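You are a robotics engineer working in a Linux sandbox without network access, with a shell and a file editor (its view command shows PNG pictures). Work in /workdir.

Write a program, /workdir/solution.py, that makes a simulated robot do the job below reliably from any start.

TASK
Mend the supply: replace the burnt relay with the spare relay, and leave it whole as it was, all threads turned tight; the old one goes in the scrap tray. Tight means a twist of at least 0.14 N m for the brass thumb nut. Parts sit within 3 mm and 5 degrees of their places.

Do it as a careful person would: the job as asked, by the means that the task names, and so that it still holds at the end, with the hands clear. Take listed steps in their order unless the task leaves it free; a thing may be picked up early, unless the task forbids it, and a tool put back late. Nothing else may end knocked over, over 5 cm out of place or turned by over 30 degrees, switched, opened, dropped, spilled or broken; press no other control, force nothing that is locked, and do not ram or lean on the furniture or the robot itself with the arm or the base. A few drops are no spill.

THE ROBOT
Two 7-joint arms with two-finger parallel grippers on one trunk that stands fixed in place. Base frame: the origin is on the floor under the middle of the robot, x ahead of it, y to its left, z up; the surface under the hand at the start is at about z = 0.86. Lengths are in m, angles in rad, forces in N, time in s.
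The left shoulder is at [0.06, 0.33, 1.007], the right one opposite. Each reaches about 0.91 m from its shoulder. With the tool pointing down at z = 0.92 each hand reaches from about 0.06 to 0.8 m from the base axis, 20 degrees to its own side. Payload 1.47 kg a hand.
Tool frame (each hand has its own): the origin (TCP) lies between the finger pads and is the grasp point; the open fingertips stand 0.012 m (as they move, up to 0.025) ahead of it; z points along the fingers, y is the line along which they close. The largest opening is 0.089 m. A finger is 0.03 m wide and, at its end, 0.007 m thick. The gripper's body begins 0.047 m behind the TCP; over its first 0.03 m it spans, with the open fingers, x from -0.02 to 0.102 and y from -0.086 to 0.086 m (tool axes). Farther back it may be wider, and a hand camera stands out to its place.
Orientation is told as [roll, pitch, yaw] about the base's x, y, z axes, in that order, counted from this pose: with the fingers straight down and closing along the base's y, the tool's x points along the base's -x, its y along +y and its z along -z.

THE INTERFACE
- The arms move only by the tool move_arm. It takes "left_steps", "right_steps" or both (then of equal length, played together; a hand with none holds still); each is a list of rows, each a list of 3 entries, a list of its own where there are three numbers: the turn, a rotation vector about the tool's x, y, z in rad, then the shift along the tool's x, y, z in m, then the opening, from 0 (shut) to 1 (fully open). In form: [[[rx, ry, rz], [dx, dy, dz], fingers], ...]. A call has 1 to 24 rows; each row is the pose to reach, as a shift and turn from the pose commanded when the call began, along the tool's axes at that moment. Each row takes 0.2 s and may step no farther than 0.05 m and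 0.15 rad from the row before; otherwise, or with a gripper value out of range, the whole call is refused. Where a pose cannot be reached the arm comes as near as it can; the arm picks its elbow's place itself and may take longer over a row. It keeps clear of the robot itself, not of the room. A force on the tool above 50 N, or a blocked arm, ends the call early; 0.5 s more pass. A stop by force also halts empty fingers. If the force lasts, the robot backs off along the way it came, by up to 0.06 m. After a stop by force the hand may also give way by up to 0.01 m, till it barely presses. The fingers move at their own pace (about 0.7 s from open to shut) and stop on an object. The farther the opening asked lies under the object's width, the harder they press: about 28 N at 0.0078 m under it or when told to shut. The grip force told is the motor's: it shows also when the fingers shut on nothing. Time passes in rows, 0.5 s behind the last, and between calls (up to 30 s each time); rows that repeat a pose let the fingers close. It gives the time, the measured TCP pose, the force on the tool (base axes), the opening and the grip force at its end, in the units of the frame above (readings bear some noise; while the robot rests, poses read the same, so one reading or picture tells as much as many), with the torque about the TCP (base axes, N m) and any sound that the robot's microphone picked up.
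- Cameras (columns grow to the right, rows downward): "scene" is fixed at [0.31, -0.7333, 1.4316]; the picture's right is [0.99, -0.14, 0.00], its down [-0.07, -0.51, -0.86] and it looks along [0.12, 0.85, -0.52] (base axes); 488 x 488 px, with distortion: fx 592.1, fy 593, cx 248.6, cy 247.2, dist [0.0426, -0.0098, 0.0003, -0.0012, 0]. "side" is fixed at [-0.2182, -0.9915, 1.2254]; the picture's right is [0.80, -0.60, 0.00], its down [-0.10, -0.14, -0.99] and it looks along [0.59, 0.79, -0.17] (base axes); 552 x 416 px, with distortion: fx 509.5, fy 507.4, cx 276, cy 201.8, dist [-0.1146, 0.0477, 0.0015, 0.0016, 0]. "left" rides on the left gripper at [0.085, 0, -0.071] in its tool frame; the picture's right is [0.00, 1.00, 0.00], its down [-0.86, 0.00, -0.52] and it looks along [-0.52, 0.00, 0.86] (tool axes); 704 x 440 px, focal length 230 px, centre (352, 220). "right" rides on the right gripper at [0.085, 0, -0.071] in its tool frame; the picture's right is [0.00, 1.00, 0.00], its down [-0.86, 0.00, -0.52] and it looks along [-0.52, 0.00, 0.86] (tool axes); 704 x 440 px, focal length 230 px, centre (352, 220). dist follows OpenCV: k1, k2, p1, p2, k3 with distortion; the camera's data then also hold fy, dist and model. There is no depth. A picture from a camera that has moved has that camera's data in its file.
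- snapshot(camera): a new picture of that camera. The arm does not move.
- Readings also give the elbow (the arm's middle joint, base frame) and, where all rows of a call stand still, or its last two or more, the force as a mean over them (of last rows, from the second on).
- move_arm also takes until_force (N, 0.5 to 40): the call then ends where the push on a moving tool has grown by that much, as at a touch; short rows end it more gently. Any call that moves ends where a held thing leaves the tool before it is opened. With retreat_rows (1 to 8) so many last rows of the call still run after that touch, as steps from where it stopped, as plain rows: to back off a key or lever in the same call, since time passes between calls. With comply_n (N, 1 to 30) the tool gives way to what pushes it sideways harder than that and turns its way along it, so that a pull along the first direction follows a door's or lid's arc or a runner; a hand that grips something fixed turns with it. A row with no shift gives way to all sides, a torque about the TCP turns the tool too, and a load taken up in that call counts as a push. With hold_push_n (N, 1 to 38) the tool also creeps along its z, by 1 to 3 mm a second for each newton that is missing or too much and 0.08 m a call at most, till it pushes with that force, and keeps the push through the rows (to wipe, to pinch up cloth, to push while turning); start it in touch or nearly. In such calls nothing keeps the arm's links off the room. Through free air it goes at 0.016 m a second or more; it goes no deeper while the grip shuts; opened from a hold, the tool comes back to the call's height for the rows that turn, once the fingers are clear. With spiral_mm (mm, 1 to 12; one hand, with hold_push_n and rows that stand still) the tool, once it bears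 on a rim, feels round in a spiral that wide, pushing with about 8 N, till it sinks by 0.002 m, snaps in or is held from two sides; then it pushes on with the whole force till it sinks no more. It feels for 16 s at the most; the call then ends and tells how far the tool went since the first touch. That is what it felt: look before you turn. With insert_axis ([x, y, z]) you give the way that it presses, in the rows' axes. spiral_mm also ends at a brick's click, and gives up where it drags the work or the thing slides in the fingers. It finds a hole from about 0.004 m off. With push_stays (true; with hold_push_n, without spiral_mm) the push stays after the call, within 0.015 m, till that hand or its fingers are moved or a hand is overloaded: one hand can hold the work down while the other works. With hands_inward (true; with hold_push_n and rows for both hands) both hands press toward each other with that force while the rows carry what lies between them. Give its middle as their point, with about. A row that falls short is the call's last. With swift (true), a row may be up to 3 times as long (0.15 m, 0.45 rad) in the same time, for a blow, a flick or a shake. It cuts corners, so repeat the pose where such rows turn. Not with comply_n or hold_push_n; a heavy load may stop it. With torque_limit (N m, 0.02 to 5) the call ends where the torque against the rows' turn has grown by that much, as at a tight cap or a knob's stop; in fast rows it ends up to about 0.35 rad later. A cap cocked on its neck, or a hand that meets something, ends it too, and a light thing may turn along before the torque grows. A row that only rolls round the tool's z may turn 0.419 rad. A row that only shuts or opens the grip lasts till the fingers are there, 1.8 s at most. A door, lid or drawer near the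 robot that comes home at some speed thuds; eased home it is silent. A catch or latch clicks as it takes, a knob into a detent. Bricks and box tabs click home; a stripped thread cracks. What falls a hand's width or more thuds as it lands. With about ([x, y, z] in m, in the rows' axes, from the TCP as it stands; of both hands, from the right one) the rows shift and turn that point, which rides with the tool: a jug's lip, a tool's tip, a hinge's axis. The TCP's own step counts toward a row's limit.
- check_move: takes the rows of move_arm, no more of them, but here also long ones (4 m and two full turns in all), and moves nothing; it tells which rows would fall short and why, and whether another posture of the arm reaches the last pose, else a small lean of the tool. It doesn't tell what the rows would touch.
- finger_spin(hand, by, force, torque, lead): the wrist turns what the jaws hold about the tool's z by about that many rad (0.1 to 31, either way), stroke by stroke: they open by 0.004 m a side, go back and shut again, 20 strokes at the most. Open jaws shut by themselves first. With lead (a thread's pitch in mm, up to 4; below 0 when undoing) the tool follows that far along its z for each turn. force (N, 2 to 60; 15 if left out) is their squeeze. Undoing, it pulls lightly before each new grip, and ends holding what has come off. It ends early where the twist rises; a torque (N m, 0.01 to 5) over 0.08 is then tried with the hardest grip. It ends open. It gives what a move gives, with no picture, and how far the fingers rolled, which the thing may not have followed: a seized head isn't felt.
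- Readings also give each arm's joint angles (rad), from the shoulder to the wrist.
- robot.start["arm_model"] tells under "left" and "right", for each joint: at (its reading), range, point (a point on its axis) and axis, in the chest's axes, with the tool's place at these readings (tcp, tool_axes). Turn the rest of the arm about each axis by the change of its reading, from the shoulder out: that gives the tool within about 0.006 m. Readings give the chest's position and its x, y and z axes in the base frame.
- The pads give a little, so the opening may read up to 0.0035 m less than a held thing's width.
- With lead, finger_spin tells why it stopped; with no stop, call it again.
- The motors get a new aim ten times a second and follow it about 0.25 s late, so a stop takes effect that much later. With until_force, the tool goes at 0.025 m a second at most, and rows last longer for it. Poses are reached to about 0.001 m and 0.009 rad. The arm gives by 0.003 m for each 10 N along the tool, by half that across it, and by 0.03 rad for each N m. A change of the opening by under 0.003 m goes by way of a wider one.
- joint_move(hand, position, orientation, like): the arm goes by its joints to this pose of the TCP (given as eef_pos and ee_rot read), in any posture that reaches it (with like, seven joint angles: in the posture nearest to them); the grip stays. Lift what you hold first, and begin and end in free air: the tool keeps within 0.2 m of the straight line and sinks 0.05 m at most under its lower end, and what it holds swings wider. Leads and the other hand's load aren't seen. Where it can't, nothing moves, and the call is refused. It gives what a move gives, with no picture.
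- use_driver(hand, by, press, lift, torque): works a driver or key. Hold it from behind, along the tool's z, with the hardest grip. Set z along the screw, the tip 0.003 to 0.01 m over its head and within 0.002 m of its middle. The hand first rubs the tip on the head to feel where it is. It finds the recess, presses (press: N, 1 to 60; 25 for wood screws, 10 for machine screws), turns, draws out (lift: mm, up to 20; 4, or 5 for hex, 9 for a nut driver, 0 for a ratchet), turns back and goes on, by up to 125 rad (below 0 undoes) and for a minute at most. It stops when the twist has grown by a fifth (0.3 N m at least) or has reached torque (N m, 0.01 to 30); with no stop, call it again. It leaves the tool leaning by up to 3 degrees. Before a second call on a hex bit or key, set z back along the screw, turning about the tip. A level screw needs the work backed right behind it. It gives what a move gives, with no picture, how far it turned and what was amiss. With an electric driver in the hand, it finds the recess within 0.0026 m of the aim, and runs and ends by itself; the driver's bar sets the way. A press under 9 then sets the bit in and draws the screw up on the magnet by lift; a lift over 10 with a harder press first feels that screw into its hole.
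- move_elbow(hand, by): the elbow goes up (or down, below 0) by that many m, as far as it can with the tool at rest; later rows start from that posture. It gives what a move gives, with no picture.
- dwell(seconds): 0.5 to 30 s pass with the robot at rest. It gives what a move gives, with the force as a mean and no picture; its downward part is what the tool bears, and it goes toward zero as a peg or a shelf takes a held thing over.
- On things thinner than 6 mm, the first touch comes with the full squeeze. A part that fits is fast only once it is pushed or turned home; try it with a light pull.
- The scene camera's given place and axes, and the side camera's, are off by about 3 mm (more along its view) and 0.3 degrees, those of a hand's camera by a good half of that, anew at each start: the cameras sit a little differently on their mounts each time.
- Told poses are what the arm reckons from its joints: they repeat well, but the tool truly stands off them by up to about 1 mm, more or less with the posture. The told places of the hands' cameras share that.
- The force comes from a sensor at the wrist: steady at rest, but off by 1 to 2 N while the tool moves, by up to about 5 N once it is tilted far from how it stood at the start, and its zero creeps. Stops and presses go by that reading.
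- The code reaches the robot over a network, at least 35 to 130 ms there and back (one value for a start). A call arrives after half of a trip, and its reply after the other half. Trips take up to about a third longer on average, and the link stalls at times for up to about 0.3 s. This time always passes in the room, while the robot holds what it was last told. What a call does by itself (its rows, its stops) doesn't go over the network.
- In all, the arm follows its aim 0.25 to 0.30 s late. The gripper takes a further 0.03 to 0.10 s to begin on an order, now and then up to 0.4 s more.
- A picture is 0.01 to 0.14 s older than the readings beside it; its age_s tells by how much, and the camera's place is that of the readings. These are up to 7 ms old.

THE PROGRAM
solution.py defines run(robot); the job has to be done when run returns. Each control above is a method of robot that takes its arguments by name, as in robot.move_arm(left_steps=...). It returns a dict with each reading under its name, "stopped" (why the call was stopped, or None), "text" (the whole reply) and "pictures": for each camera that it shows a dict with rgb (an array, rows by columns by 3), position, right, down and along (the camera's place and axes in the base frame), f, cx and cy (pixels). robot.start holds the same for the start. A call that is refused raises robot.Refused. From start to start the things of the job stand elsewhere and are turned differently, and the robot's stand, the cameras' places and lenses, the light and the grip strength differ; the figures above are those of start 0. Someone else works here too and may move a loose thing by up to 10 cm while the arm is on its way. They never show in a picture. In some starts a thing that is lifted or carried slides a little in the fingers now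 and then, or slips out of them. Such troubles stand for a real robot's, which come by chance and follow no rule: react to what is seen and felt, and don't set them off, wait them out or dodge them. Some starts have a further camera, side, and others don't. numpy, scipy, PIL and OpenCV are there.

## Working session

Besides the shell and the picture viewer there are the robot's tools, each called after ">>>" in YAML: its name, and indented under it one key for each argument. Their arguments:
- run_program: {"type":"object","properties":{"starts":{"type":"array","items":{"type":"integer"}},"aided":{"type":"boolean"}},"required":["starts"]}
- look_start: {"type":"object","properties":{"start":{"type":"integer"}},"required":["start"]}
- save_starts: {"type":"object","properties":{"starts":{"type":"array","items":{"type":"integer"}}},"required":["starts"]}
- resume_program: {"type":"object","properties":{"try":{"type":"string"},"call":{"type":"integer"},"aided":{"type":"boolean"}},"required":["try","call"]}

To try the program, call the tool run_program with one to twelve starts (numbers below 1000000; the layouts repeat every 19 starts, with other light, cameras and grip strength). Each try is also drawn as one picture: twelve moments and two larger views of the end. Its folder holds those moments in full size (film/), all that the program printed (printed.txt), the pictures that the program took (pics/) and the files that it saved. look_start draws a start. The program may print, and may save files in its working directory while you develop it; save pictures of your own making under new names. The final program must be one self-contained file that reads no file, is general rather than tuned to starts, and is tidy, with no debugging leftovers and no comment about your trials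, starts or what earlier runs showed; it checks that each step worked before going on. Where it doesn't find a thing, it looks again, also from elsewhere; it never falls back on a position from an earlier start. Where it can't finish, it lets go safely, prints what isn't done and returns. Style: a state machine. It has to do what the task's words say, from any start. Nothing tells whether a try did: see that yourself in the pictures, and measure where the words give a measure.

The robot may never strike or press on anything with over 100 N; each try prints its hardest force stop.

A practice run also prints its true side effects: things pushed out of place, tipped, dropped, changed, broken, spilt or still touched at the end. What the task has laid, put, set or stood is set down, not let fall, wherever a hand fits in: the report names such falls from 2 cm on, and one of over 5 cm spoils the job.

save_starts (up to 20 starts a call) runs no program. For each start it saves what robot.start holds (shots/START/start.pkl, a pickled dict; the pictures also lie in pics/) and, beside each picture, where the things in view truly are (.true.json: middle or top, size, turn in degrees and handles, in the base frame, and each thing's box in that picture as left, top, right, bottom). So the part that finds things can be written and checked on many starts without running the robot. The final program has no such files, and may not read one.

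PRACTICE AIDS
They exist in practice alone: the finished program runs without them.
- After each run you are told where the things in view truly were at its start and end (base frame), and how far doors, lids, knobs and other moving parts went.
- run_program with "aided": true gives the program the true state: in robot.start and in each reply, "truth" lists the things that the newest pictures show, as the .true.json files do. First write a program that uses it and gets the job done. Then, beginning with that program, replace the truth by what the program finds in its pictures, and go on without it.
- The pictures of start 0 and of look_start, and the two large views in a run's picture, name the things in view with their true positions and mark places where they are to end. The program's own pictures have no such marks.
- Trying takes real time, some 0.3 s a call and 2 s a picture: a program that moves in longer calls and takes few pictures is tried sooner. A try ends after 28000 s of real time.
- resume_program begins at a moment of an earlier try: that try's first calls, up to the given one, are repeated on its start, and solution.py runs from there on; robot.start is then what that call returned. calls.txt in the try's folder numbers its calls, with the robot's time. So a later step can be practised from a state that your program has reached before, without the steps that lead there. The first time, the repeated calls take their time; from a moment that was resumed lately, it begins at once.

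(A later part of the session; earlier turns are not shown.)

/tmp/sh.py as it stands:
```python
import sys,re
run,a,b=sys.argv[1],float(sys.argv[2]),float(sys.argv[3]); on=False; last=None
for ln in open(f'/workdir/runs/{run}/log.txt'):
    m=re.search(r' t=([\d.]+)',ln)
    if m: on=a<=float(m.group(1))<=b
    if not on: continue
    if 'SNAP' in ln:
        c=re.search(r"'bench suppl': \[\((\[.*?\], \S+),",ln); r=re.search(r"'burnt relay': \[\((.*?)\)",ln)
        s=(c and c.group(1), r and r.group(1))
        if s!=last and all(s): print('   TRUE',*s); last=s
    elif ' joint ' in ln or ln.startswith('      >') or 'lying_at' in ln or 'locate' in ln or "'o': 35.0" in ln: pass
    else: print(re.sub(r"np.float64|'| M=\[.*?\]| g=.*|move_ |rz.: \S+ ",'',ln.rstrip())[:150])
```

```bash
cd /workdir && python3 /tmp/sh.py 048_start134 1030 1054 | cut -c1-135; echo; python3 /tmp/sh.py 048_start131 566 648 | cut -c1-135 | grep -v "n: 1, d: \[-\?0\.[0-9], -\?0\.[1-9]"; echo; python3 /tmp/sh.py 048_start133 319 498 | cut -c1-135 | grep -v "n: 1, d: \[-\?0\.[0-9], -\?0\.[1-9]"
```

```text
   TRUE [0.551, 0.049, 0.898], -98.0 [0.565, -0.039, 0.883], 82.0, 90
    near THE_BURNT from [0.5847 -0.0439 0.8789 yaw -6.99 tilt 89.85] -> NONE
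  512 t=1030.9 l {n: 1, d: [0.2, -8.2, -0.9], o: (43.1)} p=[0.5622, -0.0327, 0.9849] r=[0.11, -0.002, 3.018] F=[-0.2, 0.0, -0.4] w=0.04
  513 t=1032.7 l {until_force: 6.0, n: 6, d: [-0.2, 0.7, 25.3], o: (43.1)} p=[0.5615, -0.0371, 0.9602] r=[0.105, 0.005, 3.025] F=[-0.3,
    near THE_BURNT from [0.5847 -0.0439 0.8789 yaw -6.99 tilt 89.85] -> [0.5789 -0.0445 0.8789 yaw -4.98 tilt 89.85] s=0.68 n=52 d=0.24
  516 t=1034.7 l {n: 1, d: [-6.0, 1.4, 0.1], o: (43.1)} p=[0.5554, -0.037, 0.9599] r=[0.11, -0.002, 3.051] F=[-0.4, -0.5, 0.0] w=0.0429
  517 t=1037.3 l {until_force: 6.0, n: 10, d: [0.2, 0.5, 45.4], o: (43.1)} p=[0.5551, -0.0427, 0.9152] r=[0.11, -0.002, 3.051] F=[-0.1,
  518 t=1038.0 l {n: 1, d: [-0.1, -0.3, 1.3], o: (43.1)} p=[0.555, -0.0426, 0.914] r=[0.103, 0.005, 3.06] F=[-0.4, -0.4, -0.3] w=0.0429
  519 t=1038.8 l {n: 1, d: [-0.0, -0.1, 2.1], o: (43.1)} p=[0.5551, -0.0429, 0.9117] r=[0.11, -0.003, 3.06] F=[-0.1, -0.5, 0.0] w=0.042
  520 t=1039.6 l {n: 1, d: [-0.1, -0.1, 1.8], o: (43.1)} p=[0.5549, -0.0428, 0.9095] r=[0.11, -0.003, 3.051] F=[0.0, -0.6, -0.3] w=0.04
  521 t=1045.2 l {n: 1, d: [0.0, 0.0, 0.0], o: 0.0} p=[0.5562, -0.0401, 0.9089] r=[0.08, 0.002, 3.035] F=[0.3, 2.4, 0.5] w=0.0272
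  522 t=1047.5 l {until_force: 9.0, n: 9, d: [0.0, 1.4, -17.9], o: 0.0} p=[0.5568, -0.0367, 0.922] r=[0.084, 0.0, 3.037] F=[2.3, 4.5, -
  523 t=1048.9 l {n: 3, d: [0.0, 6.1, -72.3], o: 0.0} p=[0.5549, -0.039, 0.998] r=[0.14, 0.0, 3.054] F=[-1.9, 1.0, -15.3] w=0.0317
  524 t=1051.2 l {n: 8, d: [-38.9, -108.4, -15.3], o: 0.0} p=[0.5268, 0.0724, 1.0021] r=[0.131, 0.002, 3.049] F=[-0.6, -0.5, -16.0] w=0
  525 t=1052.3 l {until_force: 4.0, n: 1, d: [-0.1, -3.6, 27.2], o: 0.0} p=[0.5265, 0.0725, 0.9981] r=[0.127, 0.005, 3.051] F=[0.6, 1.0
  526 t=1053.3 l {n: 1, d: [0.0, 0.0, 0.0], o: 37.4} p=[0.5269, 0.0726, 1.0004] r=[0.108, 0.003, 3.049] F=[0.0, -0.5, 0.2] w=0.0371
DROP
=== RECOVER burnt relay t=1053.3 call 526
   TRUE [0.515, 0.126, 0.898], -95.0 [0.562, 0.124, 0.884], 146.0, 90

   TRUE [0.542, -0.058, 0.898], -111.0 [0.562, -0.106, 0.88], 112.0, 90
    examine burnt relay [ 0.552 -0.101  0.892] -> [0.5704 -0.0875 0.8800 yaw 68.61 tilt 90.00]
LOO 90/90 e4 [37 27 21]
=== SCRAP_RELAY burnt relay t=566.6 call 318
    grasp burnt relay left [0.0304 0.0000 0.0210 yaw 90.00 tilt 78.54] clear 7.3
  319 t=597.6 l {n: 1, d: [0.0, 0.0, 0.0], o: (51.8)} p=[0.5322, -0.1034, 1.0053] r=[0.0, -0.002, 0.124] F=[0.3, 0.3, 0.8] w=0.052
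    near THE_BURNT from [0.5704 -0.0875 0.8800 yaw 68.61 tilt 90.00] -> [0.5707 -0.0873 0.8800 yaw 68.53 tilt 90.00] s=0.87 n=64 d=0.18
  323 t=601.0 l {n: 1, d: [-0.1, 15.0, -3.1], o: (51.8)} p=[0.5682, -0.0932, 0.9847] r=[-0.197, -0.004, -0.375] F=[0.2, 0.5, 1.0] w=0.0
  324 t=602.6 l {until_force: 6.0, n: 5, d: [-0.0, 0.3, 24.8], o: (51.8)} p=[0.567, -0.098, 0.9604] r=[-0.197, -0.004, -0.375] F=[0.4, 
    near THE_BURNT from [0.5707 -0.0873 0.8800 yaw 68.53 tilt 90.00] -> [0.5714 -0.0882 0.8800 yaw 65.99 tilt 90.00] s=0.78 n=75 d=0.17
  327 t=606.4 l {until_force: 6.0, n: 10, d: [0.7, -0.5, 46.4], o: (51.8)} p=[0.5618, -0.1069, 0.9149] r=[-0.201, 0.004, -0.419] F=[0.3
  328 t=607.2 l {n: 1, d: [-1.2, 0.9, 0.4], o: (51.8)} p=[0.5646, -0.1055, 0.9154] r=[-0.201, 0.002, -0.419] F=[0.3, 0.4, 0.6] w=0.052
  329 t=607.9 l {n: 1, d: [0.8, -1.4, 3.4], o: (51.8)} p=[0.562, -0.1078, 0.9115] r=[-0.201, 0.004, -0.419] F=[0.3, 0.1, 0.8] w=0.052
  332 t=610.6 l {n: 1, d: [0.0, 0.0, 0.0], o: 0.0} p=[0.5646, -0.1097, 0.9192] r=[-0.211, -0.007, -0.419] F=[-0.7, 0.1, 10.0] w=0.015
  333 t=613.4 l {n: 1, d: [0.0, 0.0, 0.0], o: (51.7)} p=[0.565, -0.1118, 0.9285] r=[-0.225, -0.016, -0.419] F=[0.2, 0.3, 0.5] w=0.0517
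  334 t=615.1 l {n: 2, d: [-1.0, -0.0, -58.0], o: (51.7)} p=[0.5689, -0.0976, 0.9666] r=[-0.197, 0.005, -0.419] F=[0.5, 0.1, 0.5] w=0.0
the fingers did not close on.
=== RECOVER burnt relay t=615.1 call 334
   TRUE [0.542, -0.058, 0.898], -111.0 [0.564, -0.115, 0.88], -122.0, 90
  336 t=616.1 l {n: 1, d: [0.1, -0.0, -18.8], o: (51.7)} p=[0.5694, -0.0949, 0.9857] r=[-0.197, 0.003, -0.419] F=[0.1, 0.1, 0.5] w=0.05
    examine burnt relay [ 0.563 -0.117  0.886] -> [0.5719 -0.0967 0.8802 yaw 66.73 tilt 90.00]
LOO 90/90 e4 [45 32 21]
=== SCRAP_RELAY burnt relay t=647.3 call 358
    grasp burnt relay left [0.0304 0.0000 0.0210 yaw 90.00 tilt 78.54] clear 6.6

   TRUE [0.491, -0.072, 0.898], -112.0 [0.513, -0.087, 0.884], -114.0, 90
    examine burnt relay [ 0.52  -0.081  0.889] -> [0.4935 -0.0762 0.8835 yaw 4.71 tilt 90.00]
LOO 90/90 e2 [ 8 19 25]
=== SCRAP_RELAY burnt relay t=319.0 call 186
    grasp burnt relay right [0.0000 -0.0272 0.0330 yaw 90.00 tilt 90.00] clear 2.1
  187 t=350.1 r {n: 1, d: [0.0, 0.0, 0.0], o: (27.0)} p=[0.5155, -0.1004, 1.0054] r=[-0.003, 0.002, 1.339] F=[-0.3, 0.2, 0.4] w=0.0268
    near THE_BURNT from [0.4935 -0.0762 0.8835 yaw 4.71 tilt 90.00] -> [0.4931 -0.0772 0.8835 yaw 10.31 tilt 90.00] s=0.67 n=61 d=0.21
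  191 t=359.0 r {until_force: 6.0, n: 5, d: [-0.4, 2.4, 24.7], o: (27.0)} p=[0.5246, -0.0888, 0.9601] r=[-0.004, -0.005, -0.349] F=[-0.
    near THE_BURNT from [0.4931 -0.0772 0.8835 yaw 10.31 tilt 90.00] -> [0.4944 -0.0738 0.8835 yaw 1.27 tilt 90.00] s=0.70 n=76 d=0.20
  194 t=363.1 r {until_force: 6.0, n: 9, d: [1.4, -1.1, 44.8], o: (27.0)} p=[0.523, -0.0889, 0.9204] r=[0.003, 0.0, -0.49] F=[0.0, 0.2,
  195 t=364.4 r {n: 3, d: [0.0, 0.0, -64.6], o: (27.0)} p=[0.523, -0.0887, 0.9852] r=[0.0, 0.002, -0.489] F=[-0.2, -0.1, 0.1] w=0.0268
something bars the way to.
=== RECOVER burnt relay t=364.4 call 195
   TRUE [0.491, -0.072, 0.898], -112.0 [0.513, -0.086, 0.884], -115.0, 90
    examine burnt relay [ 0.519 -0.078  0.885] -> [0.4938 -0.0756 0.8837 yaw -166.87 tilt 90.00]
LOO 90/90 e3 [ 7 18 25]
=== SCRAP_RELAY burnt relay t=381.7 call 212
    grasp burnt relay right [0.0000 0.0129 0.0210 yaw 180.00 tilt 78.54] clear 3.7
  213 t=412.7 r {n: 1, d: [0.0, 0.0, 0.0], o: (48.2)} p=[0.5146, -0.0977, 1.0051] r=[-0.002, -0.002, 1.344] F=[-0.1, 0.5, 0.2] w=0.048
  214 t=413.9 r {n: 3, d: [-12.4, 4.8, 20.1], o: (48.2)} p=[0.5129, -0.0846, 0.9851] r=[-0.197, -0.002, 1.133] F=[-0.1, 0.5, 0.1] w=0.0
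    near THE_BURNT from [0.4938 -0.0756 0.8837 yaw -166.87 tilt 90.00] -> [0.5001 -0.0617 0.8837 yaw -166.68 tilt 90.00] s=0.68 n=64 d=
  217 t=416.1 r {n: 1, d: [-15.6, 17.7, -3.5], o: (48.2)} p=[0.5025, -0.0636, 0.9848] r=[-0.204, 0.004, 1.133] F=[-0.1, 0.4, 0.4] w=0.0
  218 t=418.5 r {until_force: 6.0, n: 8, d: [-0.9, -0.0, 39.1], o: (48.2)} p=[0.5109, -0.066, 0.9467] r=[-0.196, -0.002, 1.135] F=[-0.4
    near THE_BURNT from [0.5001 -0.0617 0.8837 yaw -166.68 tilt 90.00] -> [0.5015 -0.0623 0.8837 yaw -166.67 tilt 90.00] s=0.69 n=76 d=
  221 t=421.3 r {until_force: 6.0, n: 10, d: [0.8, -1.5, 46.4], o: (48.2)} p=[0.5129, -0.0666, 0.9376] r=[-0.194, -0.002, 1.135] F=[-0.
  222 t=422.3 r {n: 2, d: [-0.1, 0.0, -48.3], o: (48.2)} p=[0.5029, -0.0625, 0.9841] r=[-0.197, -0.002, 1.134] F=[-0.6, 0.0, 0.1] w=0.0
something bars the way to.
=== RECOVER burnt relay t=422.3 call 222
    examine burnt relay [ 0.52  -0.08   0.887] -> [0.4935 -0.0760 0.8847 yaw 139.21 tilt 90.00]
LOO 90/90 e2 [ 7 18 25]
=== SCRAP_RELAY burnt relay t=444.9 call 239
    grasp burnt relay right [-0.0000 -0.0294 0.0281 yaw 90.00 tilt 78.54] clear 2.1
  240 t=476.0 r {n: 1, d: [0.0, 0.0, 0.0], o: (27.0)} p=[0.5157, -0.0986, 1.0049] r=[0.002, 0.0, 1.341] F=[0.0, 0.0, 0.4] w=0.0268
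    near THE_BURNT from [0.4935 -0.0760 0.8847 yaw 139.21 tilt 90.00] -> [0.4934 -0.0760 0.8847 yaw 143.97 tilt 90.00] s=0.66 n=61 d=0.
  244 t=484.8 r {until_force: 6.0, n: 5, d: [-3.8, 2.4, 20.4], o: (27.0)} p=[0.5195, -0.0854, 0.9639] r=[0.002, 0.201, -0.352] F=[0.0, 
    near THE_BURNT from [0.4934 -0.0760 0.8847 yaw 143.97 tilt 90.00] -> [0.4945 -0.0724 0.8847 yaw 134.56 tilt 90.00] s=0.69 n=61 d=0.
  247 t=488.8 r {until_force: 6.0, n: 10, d: [-8.5, -1.2, 44.2], o: (27.0)} p=[0.5185, -0.0868, 0.9205] r=[-0.005, 0.199, -0.522] F=[-1
  249 t=490.4 r {n: 1, d: [-0.9, -1.3, 4.1], o: (27.0)} p=[0.5195, -0.0853, 0.9202] r=[0.007, 0.199, -0.517] F=[-2.8, -0.6, 11.4] w=0.0
  250 t=491.2 r {n: 1, d: [-1.2, -1.3, 6.0], o: (27.0)} p=[0.5203, -0.0845, 0.92] r=[0.016, 0.199, -0.511] F=[-4.4, 0.5, 20.3] w=0.0276
  251 t=492.2 r {n: 1, d: [-0.8, -2.4, 5.8], o: (27.0)} p=[0.5206, -0.0838, 0.9198] r=[0.014, 0.194, -0.515] F=[-4.8, 3.3, 28.8] w=0.02
  252 t=493.5 r {n: 1, d: [-0.8, -3.2, 5.6], o: (27.0)} p=[0.5165, -0.0929, 0.9026] r=[-0.035, 0.206, -0.527] F=[1.1, -0.8, 11.1] w=0.0
  253 t=494.3 r {n: 1, d: [0.0, 0.0, 0.0], o: 0.0} p=[0.5165, -0.0929, 0.9026] r=[-0.042, 0.202, -0.529] F=[-0.2, -1.5, 11.9] w=0.0293
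  254 t=495.9 r {n: 1, d: [0.0, 0.0, 0.0], o: 35.3} p=[0.5169, -0.0929, 0.9043] r=[-0.042, 0.2, -0.531] F=[-0.6, -0.5, 3.4] w=0.0376
  255 t=497.2 r {n: 3, d: [16.1, -0.0, -79.2], o: 35.3} p=[0.5164, -0.091, 0.975] r=[-0.038, 0.209, -0.529] F=[-0.5, -0.7, -0.2] w=0.03
the fingers did not close on.
=== RECOVER burnt relay t=497.2 call 255
   TRUE [0.491, -0.072, 0.898], -112.0 [0.515, -0.085, 0.884], -121.0, 90
```

```bash
cd /workdir; ls; wc -l src/*; cat build.sh; cat dev/ed.py
```

```text
build.sh
dev
old
pics
runs
shots
solution.py
src
start0
v
   142 src/a_base.py
   127 src/b_view.py
   268 src/c_shape.py
   269 src/d_find.py
   271 src/e_arm.py
   199 src/f_parts.py
   487 src/g_bench.py
   446 src/h_job.py
  2209 total
#!/bin/bash
# [HOOK=dev/x.py] build.sh [final | TRY CALL]
cd /workdir
if [ "$1" = final ]; then cat src/*.py > solution.py; else cat src/*.py dev/wrap.py $HOOK > solution.py
  if [ -n "$2" ]; then echo "_RESUME = '$(cat runs/$1/state_$2.txt)'" >> solution.py; fi
fi
python3 -c "import ast;ast.parse(open('solution.py').read())" && python3 -c "import solution" && wc -l solution.py
def sub(f,a,b,n=1):
    s=open(f).read(); assert s.count(a)>=1,(f,a); open(f,'w').write(s.replace(a,b) if n==0 else s.replace(a,b,n))
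def between(f,a,b,new):
    s=open(f).read(); i=s.index(a); j=s.index(b,i) if b else len(s); open(f,'w').write(s[:i]+new+s[j:])
A,B,C,D,E,F,G,H=['/workdir/src/'+n+'.py' for n in 'a_base b_view c_shape d_find e_arm f_parts g_bench h_job'.split()]
```

```bash
cd /workdir; cat src/h_job.py
```

```text
# -------------------------------------------------------------------- the job

END_TWIST = 2.6             # of the wrist, at either end of a stroke at a nut
NUT_GAP = 0.034             # the opening with which the fingers pass round a nut
THREAD_START = 0.005        # how high a nut sits over its seat before its thread takes
TIGHT = 0.14                # N m


class State(Enum):
    SURVEY = auto()
    RECOVER = auto()
    DRAG_CLEAR = auto()
    UNDO_NUT = auto()
    PARK_NUT = auto()
    LIFT_COVER = auto()
    PARK_COVER = auto()
    FIND_SOCKET = auto()
    PULL_RELAY = auto()
    SCRAP_RELAY = auto()
    TURN_UP = auto()
    PLUG_SPARE = auto()
    FIT_COVER = auto()
    START_NUT = auto()
    TIGHTEN_NUT = auto()
    INSPECT = auto()
    DONE = auto()


class Job(Workbench):
    """The state machine.  Each state is a method that works on one part.

    The next state follows from what is known of the parts, so that the job goes on
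    from the right step when one of them has slipped or has been moved.
    """

    MOST_VISITS = 16        # to one state
    MOST_SETBACKS = {State.RECOVER: 2}      # in a row; 5 in the other states

    def __init__(self, robot):
        super().__init__(robot)
        self.first_views = [arm.view(robot.start["pictures"][arm.name]) for arm in self.arms]
        self.first_views.append(View(robot.start["pictures"]["scene"]))
        self.socket_found = self.inspected = False

    def run(self):
        visits, setbacks = Counter(), Counter()
        while True:
            state, part = self.next_state()
            visits[state] += 1
            if (state is State.DONE or visits[state] > self.MOST_VISITS
                    or setbacks[state] >= self.MOST_SETBACKS.get(state, 5)):
                break
            try:
                getattr(self, state.name.lower())(part)
                setbacks[state] = 0
            except Setback as setback:
                setbacks[state] += 1
                print(f"{state.name}: {setback}.")
        self.finish()

    def next_state(self):
        """The state to enter, and the part that it works on."""
        if self.cover_place is None:
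            return State.SURVEY, None
        for part in self.parts:
            if part.status is Status.LOST:
                return State.RECOVER, part
            if part.status is Status.WEDGED:
                return State.DRAG_CLEAR, part
        nuts = sorted(self.nuts, key=lambda nut: (
            nut.status is not Status.HELD, self.arm_for(nut) is not self.active))
        if self.spare.status is not Status.FITTED:
            return self.opening_state(nuts)
        return self.closing_state(nuts)

    def opening_state(self, nuts):
        for nut in nuts:
            if self.in_the_way(nut):
                return State.PARK_NUT, nut
        for nut in nuts:
            if nut.status is Status.FITTED:
                return State.UNDO_NUT, nut
        if self.closed:
            return State.LIFT_COVER, self.cover
        if self.in_the_way(self.cover):
            return State.PARK_COVER, self.cover
        if not self.socket_found:
            return State.FIND_SOCKET, None
        if self.burnt.status is Status.FITTED:
            return State.PULL_RELAY, self.burnt
        if self.burnt.status is not Status.SCRAPPED:
            return State.SCRAP_RELAY, self.burnt
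        return (State.TURN_UP if self.turner(self.spare) else State.PLUG_SPARE), self.spare

    def closing_state(self, nuts):
        if not self.closed:
            return State.FIT_COVER, self.cover
        for nut in nuts:
            if nut.status is Status.FITTED and not nut.tight:
                return State.TIGHTEN_NUT, nut
        for nut in nuts:
            if nut.status is not Status.FITTED:
                return (State.TURN_UP if self.turner(nut) else State.START_NUT), nut
        if self.burnt.status is not Status.SCRAPPED:
            return State.SCRAP_RELAY, self.burnt
        return (State.DONE if self.inspected else State.INSPECT), None

    def in_the_way(self, part):
        """Whether a part that has been taken off is still to be put aside."""
        if part.status is not Status.LOOSE:
            return part.status is Status.HELD
        if self.closed and gap_to(self.cover_place, COVER, part.centre) < 0.045:
            return True
        points = carry(part.pose, part.kind.shape.corners)
        return part.bottom > BENCH + 0.012 or gap_to(self.supply, CASE, points).min() < 0.005

    def turner(self, part):
        """The arm that can turn up a part from where it lies, if there is one."""
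        if part.status is Status.LOOSE and part.quarters:
            return next((arm for arm in self.arms if self.can_turn(part, arm, part.pose)), None)
        return None

    # The states.

    def survey(self, _):
        views = self.first_views
        self.find_supply(views)
        for part in (self.tray, self.spare):
            self.find_standing(part, views)
        for view in views:
            self.add_to_map(view)
        arm, grasp = self.choose_grasp(self.cover, [self.cover.pose])
        self.look_at_supply(self.engage(arm))
        self.cover_place = self.free_place(self.cover, arm, grasp, arm)

    def recover(self, part):
        """Find a lost part, and see whether it has fallen onto its seat or into the tray."""
        part.pose, part.status, part.just_found = self.locate(part), Status.LOOSE, True
        if part is not self.cover and math.dist(part.pose[:3, 3], self.seat_of(part)[:3, 3]) < 0.03:
            with suppress(Setback):
                self.over_case(self.active, self.active.tool)
                self.look_at_supply(self.active)
        off = inverse(self.seat_of(part)) @ part.pose
        square = part in self.nuts or abs(wrap(yaw_of(off), math.pi)) < 0.05
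        if (square and off[2, 2] > 0.997 and math.hypot(*off[:2, 3]) < 0.003
                and -0.004 < off[2, 3] < part.SEAT_PLAY):
            part.pose, part.status = self.seat_of(part), Status.FITTED
            if part in self.nuts:
                part.rise, part.tight = np.clip(off[2, 3], 0.0, THREAD_START), False
        elif part is self.burnt and self.in_tray(part):
            part.status = Status.SCRAPPED

    def drag_clear(self, part):
        """Lay the shut fingertips on a part, and draw it to where they will get round it."""
        part.status, part.blocked, part.drags = Status.LOST, [], part.drags + 1
        arm, change = self.engage(self.looking_arm(part.centre)), self.way_out(part)
        height = carry(part.pose, part.kind.shape.corners)[:, 2].max() + fingertip_lead(0.0)
        fingers = hand_points(0.0)

        def cost(start):
            return 100 * apart(start, pose(part.centre)) + sum(
                arm.strain(tool) - 400 * min(0.008, self.gaps(part, carry(tool, fingers)).min())
                for tool in (start, change @ start))

        spots = raised(part.centre[:2] + np.vstack([(0, 0), circle(0.007, 8)]), height)
        start = min((arm.with_twist(spot, twist) for spot in spots
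                     for twist in np.linspace(-END_TWIST, END_TWIST, 27)), key=cost)
        arm.set_fingers(0.0)
        arm.hover(start)
        if self.descend(arm, shifted(start, z=0.008)) and arm.feel_down(0.02):
            arm.move(change @ arm.tool, 0.003, hold_push_n=3.0)
        arm.withdraw()

    def undo_nut(self, nut):
        arm = self.round_nut(nut)
        nut.tight = False
        for _ in range(16):
            self.stroke(arm, nut, -1, 0.0)
            if nut.rise > 0.9 * THREAD_START:
                arm.take(nut, levelled(arm.tool, nut.pose[2, 3] + THREAD_START))
                if arm.draw_out(0.015, 4.0):
                    return
                self.leave_on_stud(arm)
            self.wind_back(arm, -1)
        raise Setback("the nut does not come off")

    def park_nut(self, nut):
        arm = self.holder(nut) or self.grip(nut, [nut.pose])
        self.put_aside(arm, self.arm_for(nut))

    def lift_cover(self, cover):
        self.grip(cover, either_way(self.cover_place))

    def park_cover(self, cover):
        arm = self.holder(cover) or self.grip(cover, either_way(self.cover_place))
        self.put_aside(arm, arm)

    def find_socket(self, _):
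        """Turn the supply's frame so that x points to the green board, which has the socket."""
        arm = self.engage(self.nearest_arm(self.supply[:2, 3]))
        above = min(either_way(self.supply @ level(0, 0, 0.18, math.pi / 2) @ DOWN),
                    key=lambda tool: tool[0, 0] + 9 * (abs(arm.twist(tool)) > FULL_TWIST))
        arm.travel(arm.within_reach(above @ pose((-0.04, 0, 0))))
        view = self.look_at_supply(arm)
        board = Grid((0.012, -0.03), (0.07, 0.04), 0.003).points.reshape(-1, 2)
        green = []
        for side in (1, -1):
            pixels = view.project(carry(self.supply, raised(board * side, 0.007)))
            green.append(is_green(sample(view.rgb, pixels)).mean())
        if max(green) < 0.05 + 2 * min(green):
            raise Setback("the board with the socket is not to be seen")
        if green[1] > green[0]:
            self.supply = self.supply @ HALF_TURN
            self.nuts[0].seat, self.nuts[1].seat = self.nuts[1].seat, self.nuts[0].seat
        self.place_supply(self.supply)
        self.socket_found = True

    def pull_relay(self, relay):
        self.grip(relay, self.places_in_tray(relay))

    def scrap_relay(self, relay):
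        arm, place = self.fetch(relay, self.places_in_tray(relay))
        if arm:
            self.skirt_case(arm, place)
            arm.hover(place @ arm.grasp)
            before = self.tray.pose
            self.look_at(self.tray, arm)
            self.land(arm, shifted(place, *(self.tray.pose - before)[:2, 3]))
            self.check_tray(arm)

    def turn_up(self, part):
        """Give a part that is tipped over a quarter turn toward standing upright."""
        arm = self.engage(self.turner(part))
        grasp, turned = part.tipping(arm.azimuth(pose(part.centre)))
        arm.set_fingers(self.opening_for(part, grasp))
        arm.hover(part.pose @ grasp)
        self.pick_up(arm, part, grasp)
        arm.rise(0.017)
        arm.move(shifted(turned @ arm.grasp, z=0.035))
        self.land(arm, turned)
        part.status = Status.LOST

    def plug_spare(self, spare):
        arm, goal = self.fetch(spare, either_way(self.seat_of(spare)))
        if not arm:
            return
        way_round = inverse(self.seat_of(spare)) @ goal
        self.over_case(arm, goal @ arm.grasp)
        self.look_at_supply(arm)
        seated = self.seat_of(spare) @ way_round @ arm.grasp
        arm.move(at_height(seated, HOVER + 0.01))
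        self.offer(arm, seated)
        home = arm.snap_in(34.0) or arm.feel_round(28.0, 4.0)
        if not home or arm.tool[2, 3] - seated[2, 3] > PINS:
            arm.rise(0.02, 0.002)
            self.start_afresh(arm, "the spare relay did not go into its socket")
        self.let_go(arm, Status.FITTED)
        self.over_case(arm, arm.tool)
        if self.height_over_seat(spare, self.look_at_supply(arm)) > spare.SEAT_PLAY:
            spare.status = Status.LOST
            raise Setback("the spare relay is not seen to be home")

    def fit_cover(self, cover):
        arm, goal = self.fetch(cover, either_way(self.seat_of(cover)))
        if not arm:
            return
        way_round = inverse(self.seat_of(cover)) @ goal
        above = at_height(goal @ arm.grasp, HOVER + 0.035)
        beside = min((above @ pose((0, side * 0.17, 0)) for side in (-1, 1)),
                     key=lambda tool: tool[0, 3] + 9 * (abs(arm.twist(tool)) > FULL_TWIST))
        arm.travel(arm.within_reach(beside))
        self.look_at_supply(arm)
        arm.hover(self.seat_of(cover) @ way_round @ arm.grasp)
        self.look_at_load(arm)
        seated = self.seat_of(cover) @ way_round @ arm.grasp
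        self.offer(arm, seated)
        if arm.tool[2, 3] - seated[2, 3] > 0.007:
            arm.feel_round(5.0, 4.0)
        proud = arm.tool[2, 3] - seated[2, 3]
        if proud > 0.007:
            arm.rise(0.018, 0.003)
            self.start_afresh(arm, "the cover did not go over the studs")
        self.let_go(arm, Status.FITTED if proud < 0.002 else Status.LOST)
        if self.closed:
            self.look_at_supply(arm)

    def start_nut(self, nut):
        arm = self.arm_for(nut)
        over = self.over_stud(arm, nut)
        goals = [levelled(over, self.seat_of(nut)[2, 3]) @ level(0, 0, 0, turn)
                 for turn in np.arange(16) * math.pi / 8]
        arm, _ = self.fetch(nut, goals)
        if not arm:
            return
        arm.hover(self.over_stud(arm, nut))
        self.look_at_supply(arm)
        seated = level(*self.seat_of(nut)[:3, 3], yaw_of(arm.held)) @ arm.grasp
        self.offer(arm, seated)
        lengthways = self.supply[:3, 0]
        caught = arm.is_caught(lengthways) or arm.feel_round(4.0, 4.0) or arm.is_caught(lengthways)
        if not caught or abs(arm.tool[2, 3] - seated[2, 3] - THREAD_START) > 0.006:
            arm.rise(0.018, 0.003)
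            self.start_afresh(arm, "the nut did not go onto its stud")
        self.leave_on_stud(arm)
        nut.rise = THREAD_START
        self.stroke(arm, nut, 1, 0.0, hold_push_n=4.0)
        arm.set_fingers(NUT_GAP)

    def tighten_nut(self, nut):
        arm = self.round_nut(nut)
        stops = 0
        for _ in range(11):
            self.wind_back(arm, 1)
            stopped = self.stroke(arm, nut, 1, 2 * NUT_RADIUS - 0.0035, torque_limit=0.08)
            stops = stops + 1 if stopped else 0
            if stops == 2:
                break
        self.wind_back(arm, 0)
        arm.call("finger_spin", hand=arm.name, by=4.0, lead=1000 * PITCH, torque=0.24)
        borne = self.twist_borne(arm)
        arm.hover(self.over_stud(arm, nut))
        height = min(nut.rise, self.height_over_seat(nut, self.look_at_supply(arm)))
        if height > 0.0025 or borne < TIGHT + 0.01:
            nut.status = Status.LOST
            raise Setback(f"the nut bears {borne:.2f} N m, {1000 * height:.1f} mm over its seat")
        print(f"A nut is on its seat and bears a twist of {borne:.2f} N m.")
        nut.tight = True

    def inspect(self, _):
        """See that the burnt relay is still in the tray."""
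        arm = self.engage(self.looking_arm(self.tray.pose[:2, 3]))
        arm.hover(arm.with_twist(self.tray.pose[:3, 3], np.sign(arm.shoulder[1]) * END_TWIST))
        self.look_at(self.tray, arm)
        self.check_tray(arm)
        self.inspected = True

    def finish(self):
        """Put what is held aside or else back, take the hands away, and tell what is not done."""
        for arm in self.arms:
            with suppress(Setback):
                if arm.load:
                    self.put_aside(arm, arm)
        for arm in sorted(self.arms, key=lambda arm: arm is not self.active):
            with suppress(Setback):
                if arm.load:
                    arm.hover(arm.source)
                    self.land(arm, arm.source @ inverse(arm.grasp))
                arm.set_fingers(max(arm.opening, arm.width + LEAST_ROOM))
                arm.park()
        steps = {"the burnt relay is not in the scrap tray": self.burnt.status is Status.SCRAPPED,
                 "the spare relay is not plugged in": self.spare.status is Status.FITTED,
                 "the cover is not on": self.closed,
                 "a thumb nut is not tight": all(nut.tight for nut in self.nuts)}
        undone = [words for words, done in steps.items() if not done]
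        print(f"Not done: {'; '.join(undone)}." if undone else "The supply is mended.")

    # What the states have in common.

    def arm_for(self, nut):
        """The arm that works at a nut's stud."""
        return self.nearest_arm(self.seat_of(nut)[:2, 3])

    def over_stud(self, arm, nut):
        """The hand's pose above a nut's seat, with the camera over the cover to see its slots."""
        seat = self.seat_of(nut)
        outward = seat[:2, 3] - self.supply[:2, 3]
        tool = level(*seat[:2, 3], HOVER, math.atan2(outward[1], outward[0])) @ DOWN
        return arm.with_twist(tool[:3, 3], np.clip(arm.twist(tool), -END_TWIST, END_TWIST))

    def round_nut(self, nut):
        """Bring the open fingers round a nut that is on its stud."""
        arm = self.engage(self.arm_for(nut))
        if arm.strain(self.over_stud(arm, nut)) == math.inf:
            raise Setback("a nut is out of reach")
        arm.set_fingers(NUT_GAP)
        arm.travel(self.over_stud(arm, nut))
        self.look_at_supply(arm)
        grip = nut.pose[2, 3] + nut.GRIP + np.clip(nut.rise, 0.0005, THREAD_START)
        target = at_height(self.over_stud(arm, nut), grip)
        if not self.descend(arm, shifted(target, z=0.005)):
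            raise Setback("something bars the way to the nut")
        arm.ease_to(target)
        return arm

    def leave_on_stud(self, arm):
        nut = arm.unload(Status.FITTED)
        nut.pose = self.seat_of(nut)

    def stroke(self, arm, nut, way, opening, **options):
        """Turn a nut as far as the wrist goes: clockwise if way is 1, back if it is -1."""
        arm.set_fingers(opening)
        if not max(opening + 0.001, 2 * NUT_RADIUS - 0.004) < arm.width < 2 * NUT_RADIUS + 0.002:
            arm.set_fingers(NUT_GAP)
            nut.status = Status.LOST
            raise Setback("the fingers did not close on the nut")
        before = arm.twist(arm.tool)
        angle = before + way * END_TWIST
        stopped = arm.roll(angle, PITCH * angle / (2 * math.pi), **options)["stopped"]
        nut.rise += PITCH * (arm.twist(arm.tool) - before) / (2 * math.pi)
        return stopped

    def wind_back(self, arm, way):
        arm.set_fingers(NUT_GAP)
        arm.roll(arm.twist(arm.tool) - way * END_TWIST)

    def twist_borne(self, arm):
        """Turn on a nut in small steps, and return the greatest twist that it stands against."""
        arm.rest()
        zero, borne = arm.twisting, 0.0
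        arm.set_fingers(0.0)
        for _ in range(12):
            arm.roll(0.04)
            borne = max(borne, arm.twisting - zero)
            if borne > TIGHT + 0.05:
                break
        arm.set_fingers(NUT_GAP)
        return borne

    def height_over_seat(self, part, view):
        fit = part.kind.near(view, part.pose, 0.0, 0.0, (0.0005, 0.0005, 0.01, 1e-6, 1e-6, 0.02))
        return fit.pose[2, 3] - part.pose[2, 3] if fit else math.inf

    def places_in_tray(self, part):
        lies = [part.kind.shape.lie(part.quarters, k * math.pi / 2) for k in range(4)]
        return [level(*self.tray.pose[:2, 3], BENCH + TRAY_FLOOR, k * math.pi / 4) @ lie
                for k in range(8) for lie in lies]

    def in_tray(self, part):
        inside = gap_to(self.tray.pose, np.subtract(TRAY, 0.02), part.centre) == 0
        return inside and part.bottom < BENCH + TRAY_FLOOR + 0.004

    def check_tray(self, arm):
        """See whether something lies in the tray; if not, the burnt relay is lost."""
        view = arm.look()
        floor = Grid((-0.045, -0.032), (0.046, 0.033), 0.002).points.reshape(-1, 2)
        pixels = view.project(carry(self.tray.pose, raised(floor, 0.02)))
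        filled = view.sees(pixels) & ~is_red(sample(view.rgb, pixels))
        self.burnt.status = Status.SCRAPPED if filled.sum() > 60 else Status.LOST
        if self.burnt.status is Status.LOST:
            raise Setback("the burnt relay is not in the tray")


def run(robot):
    Job(robot).run()
```

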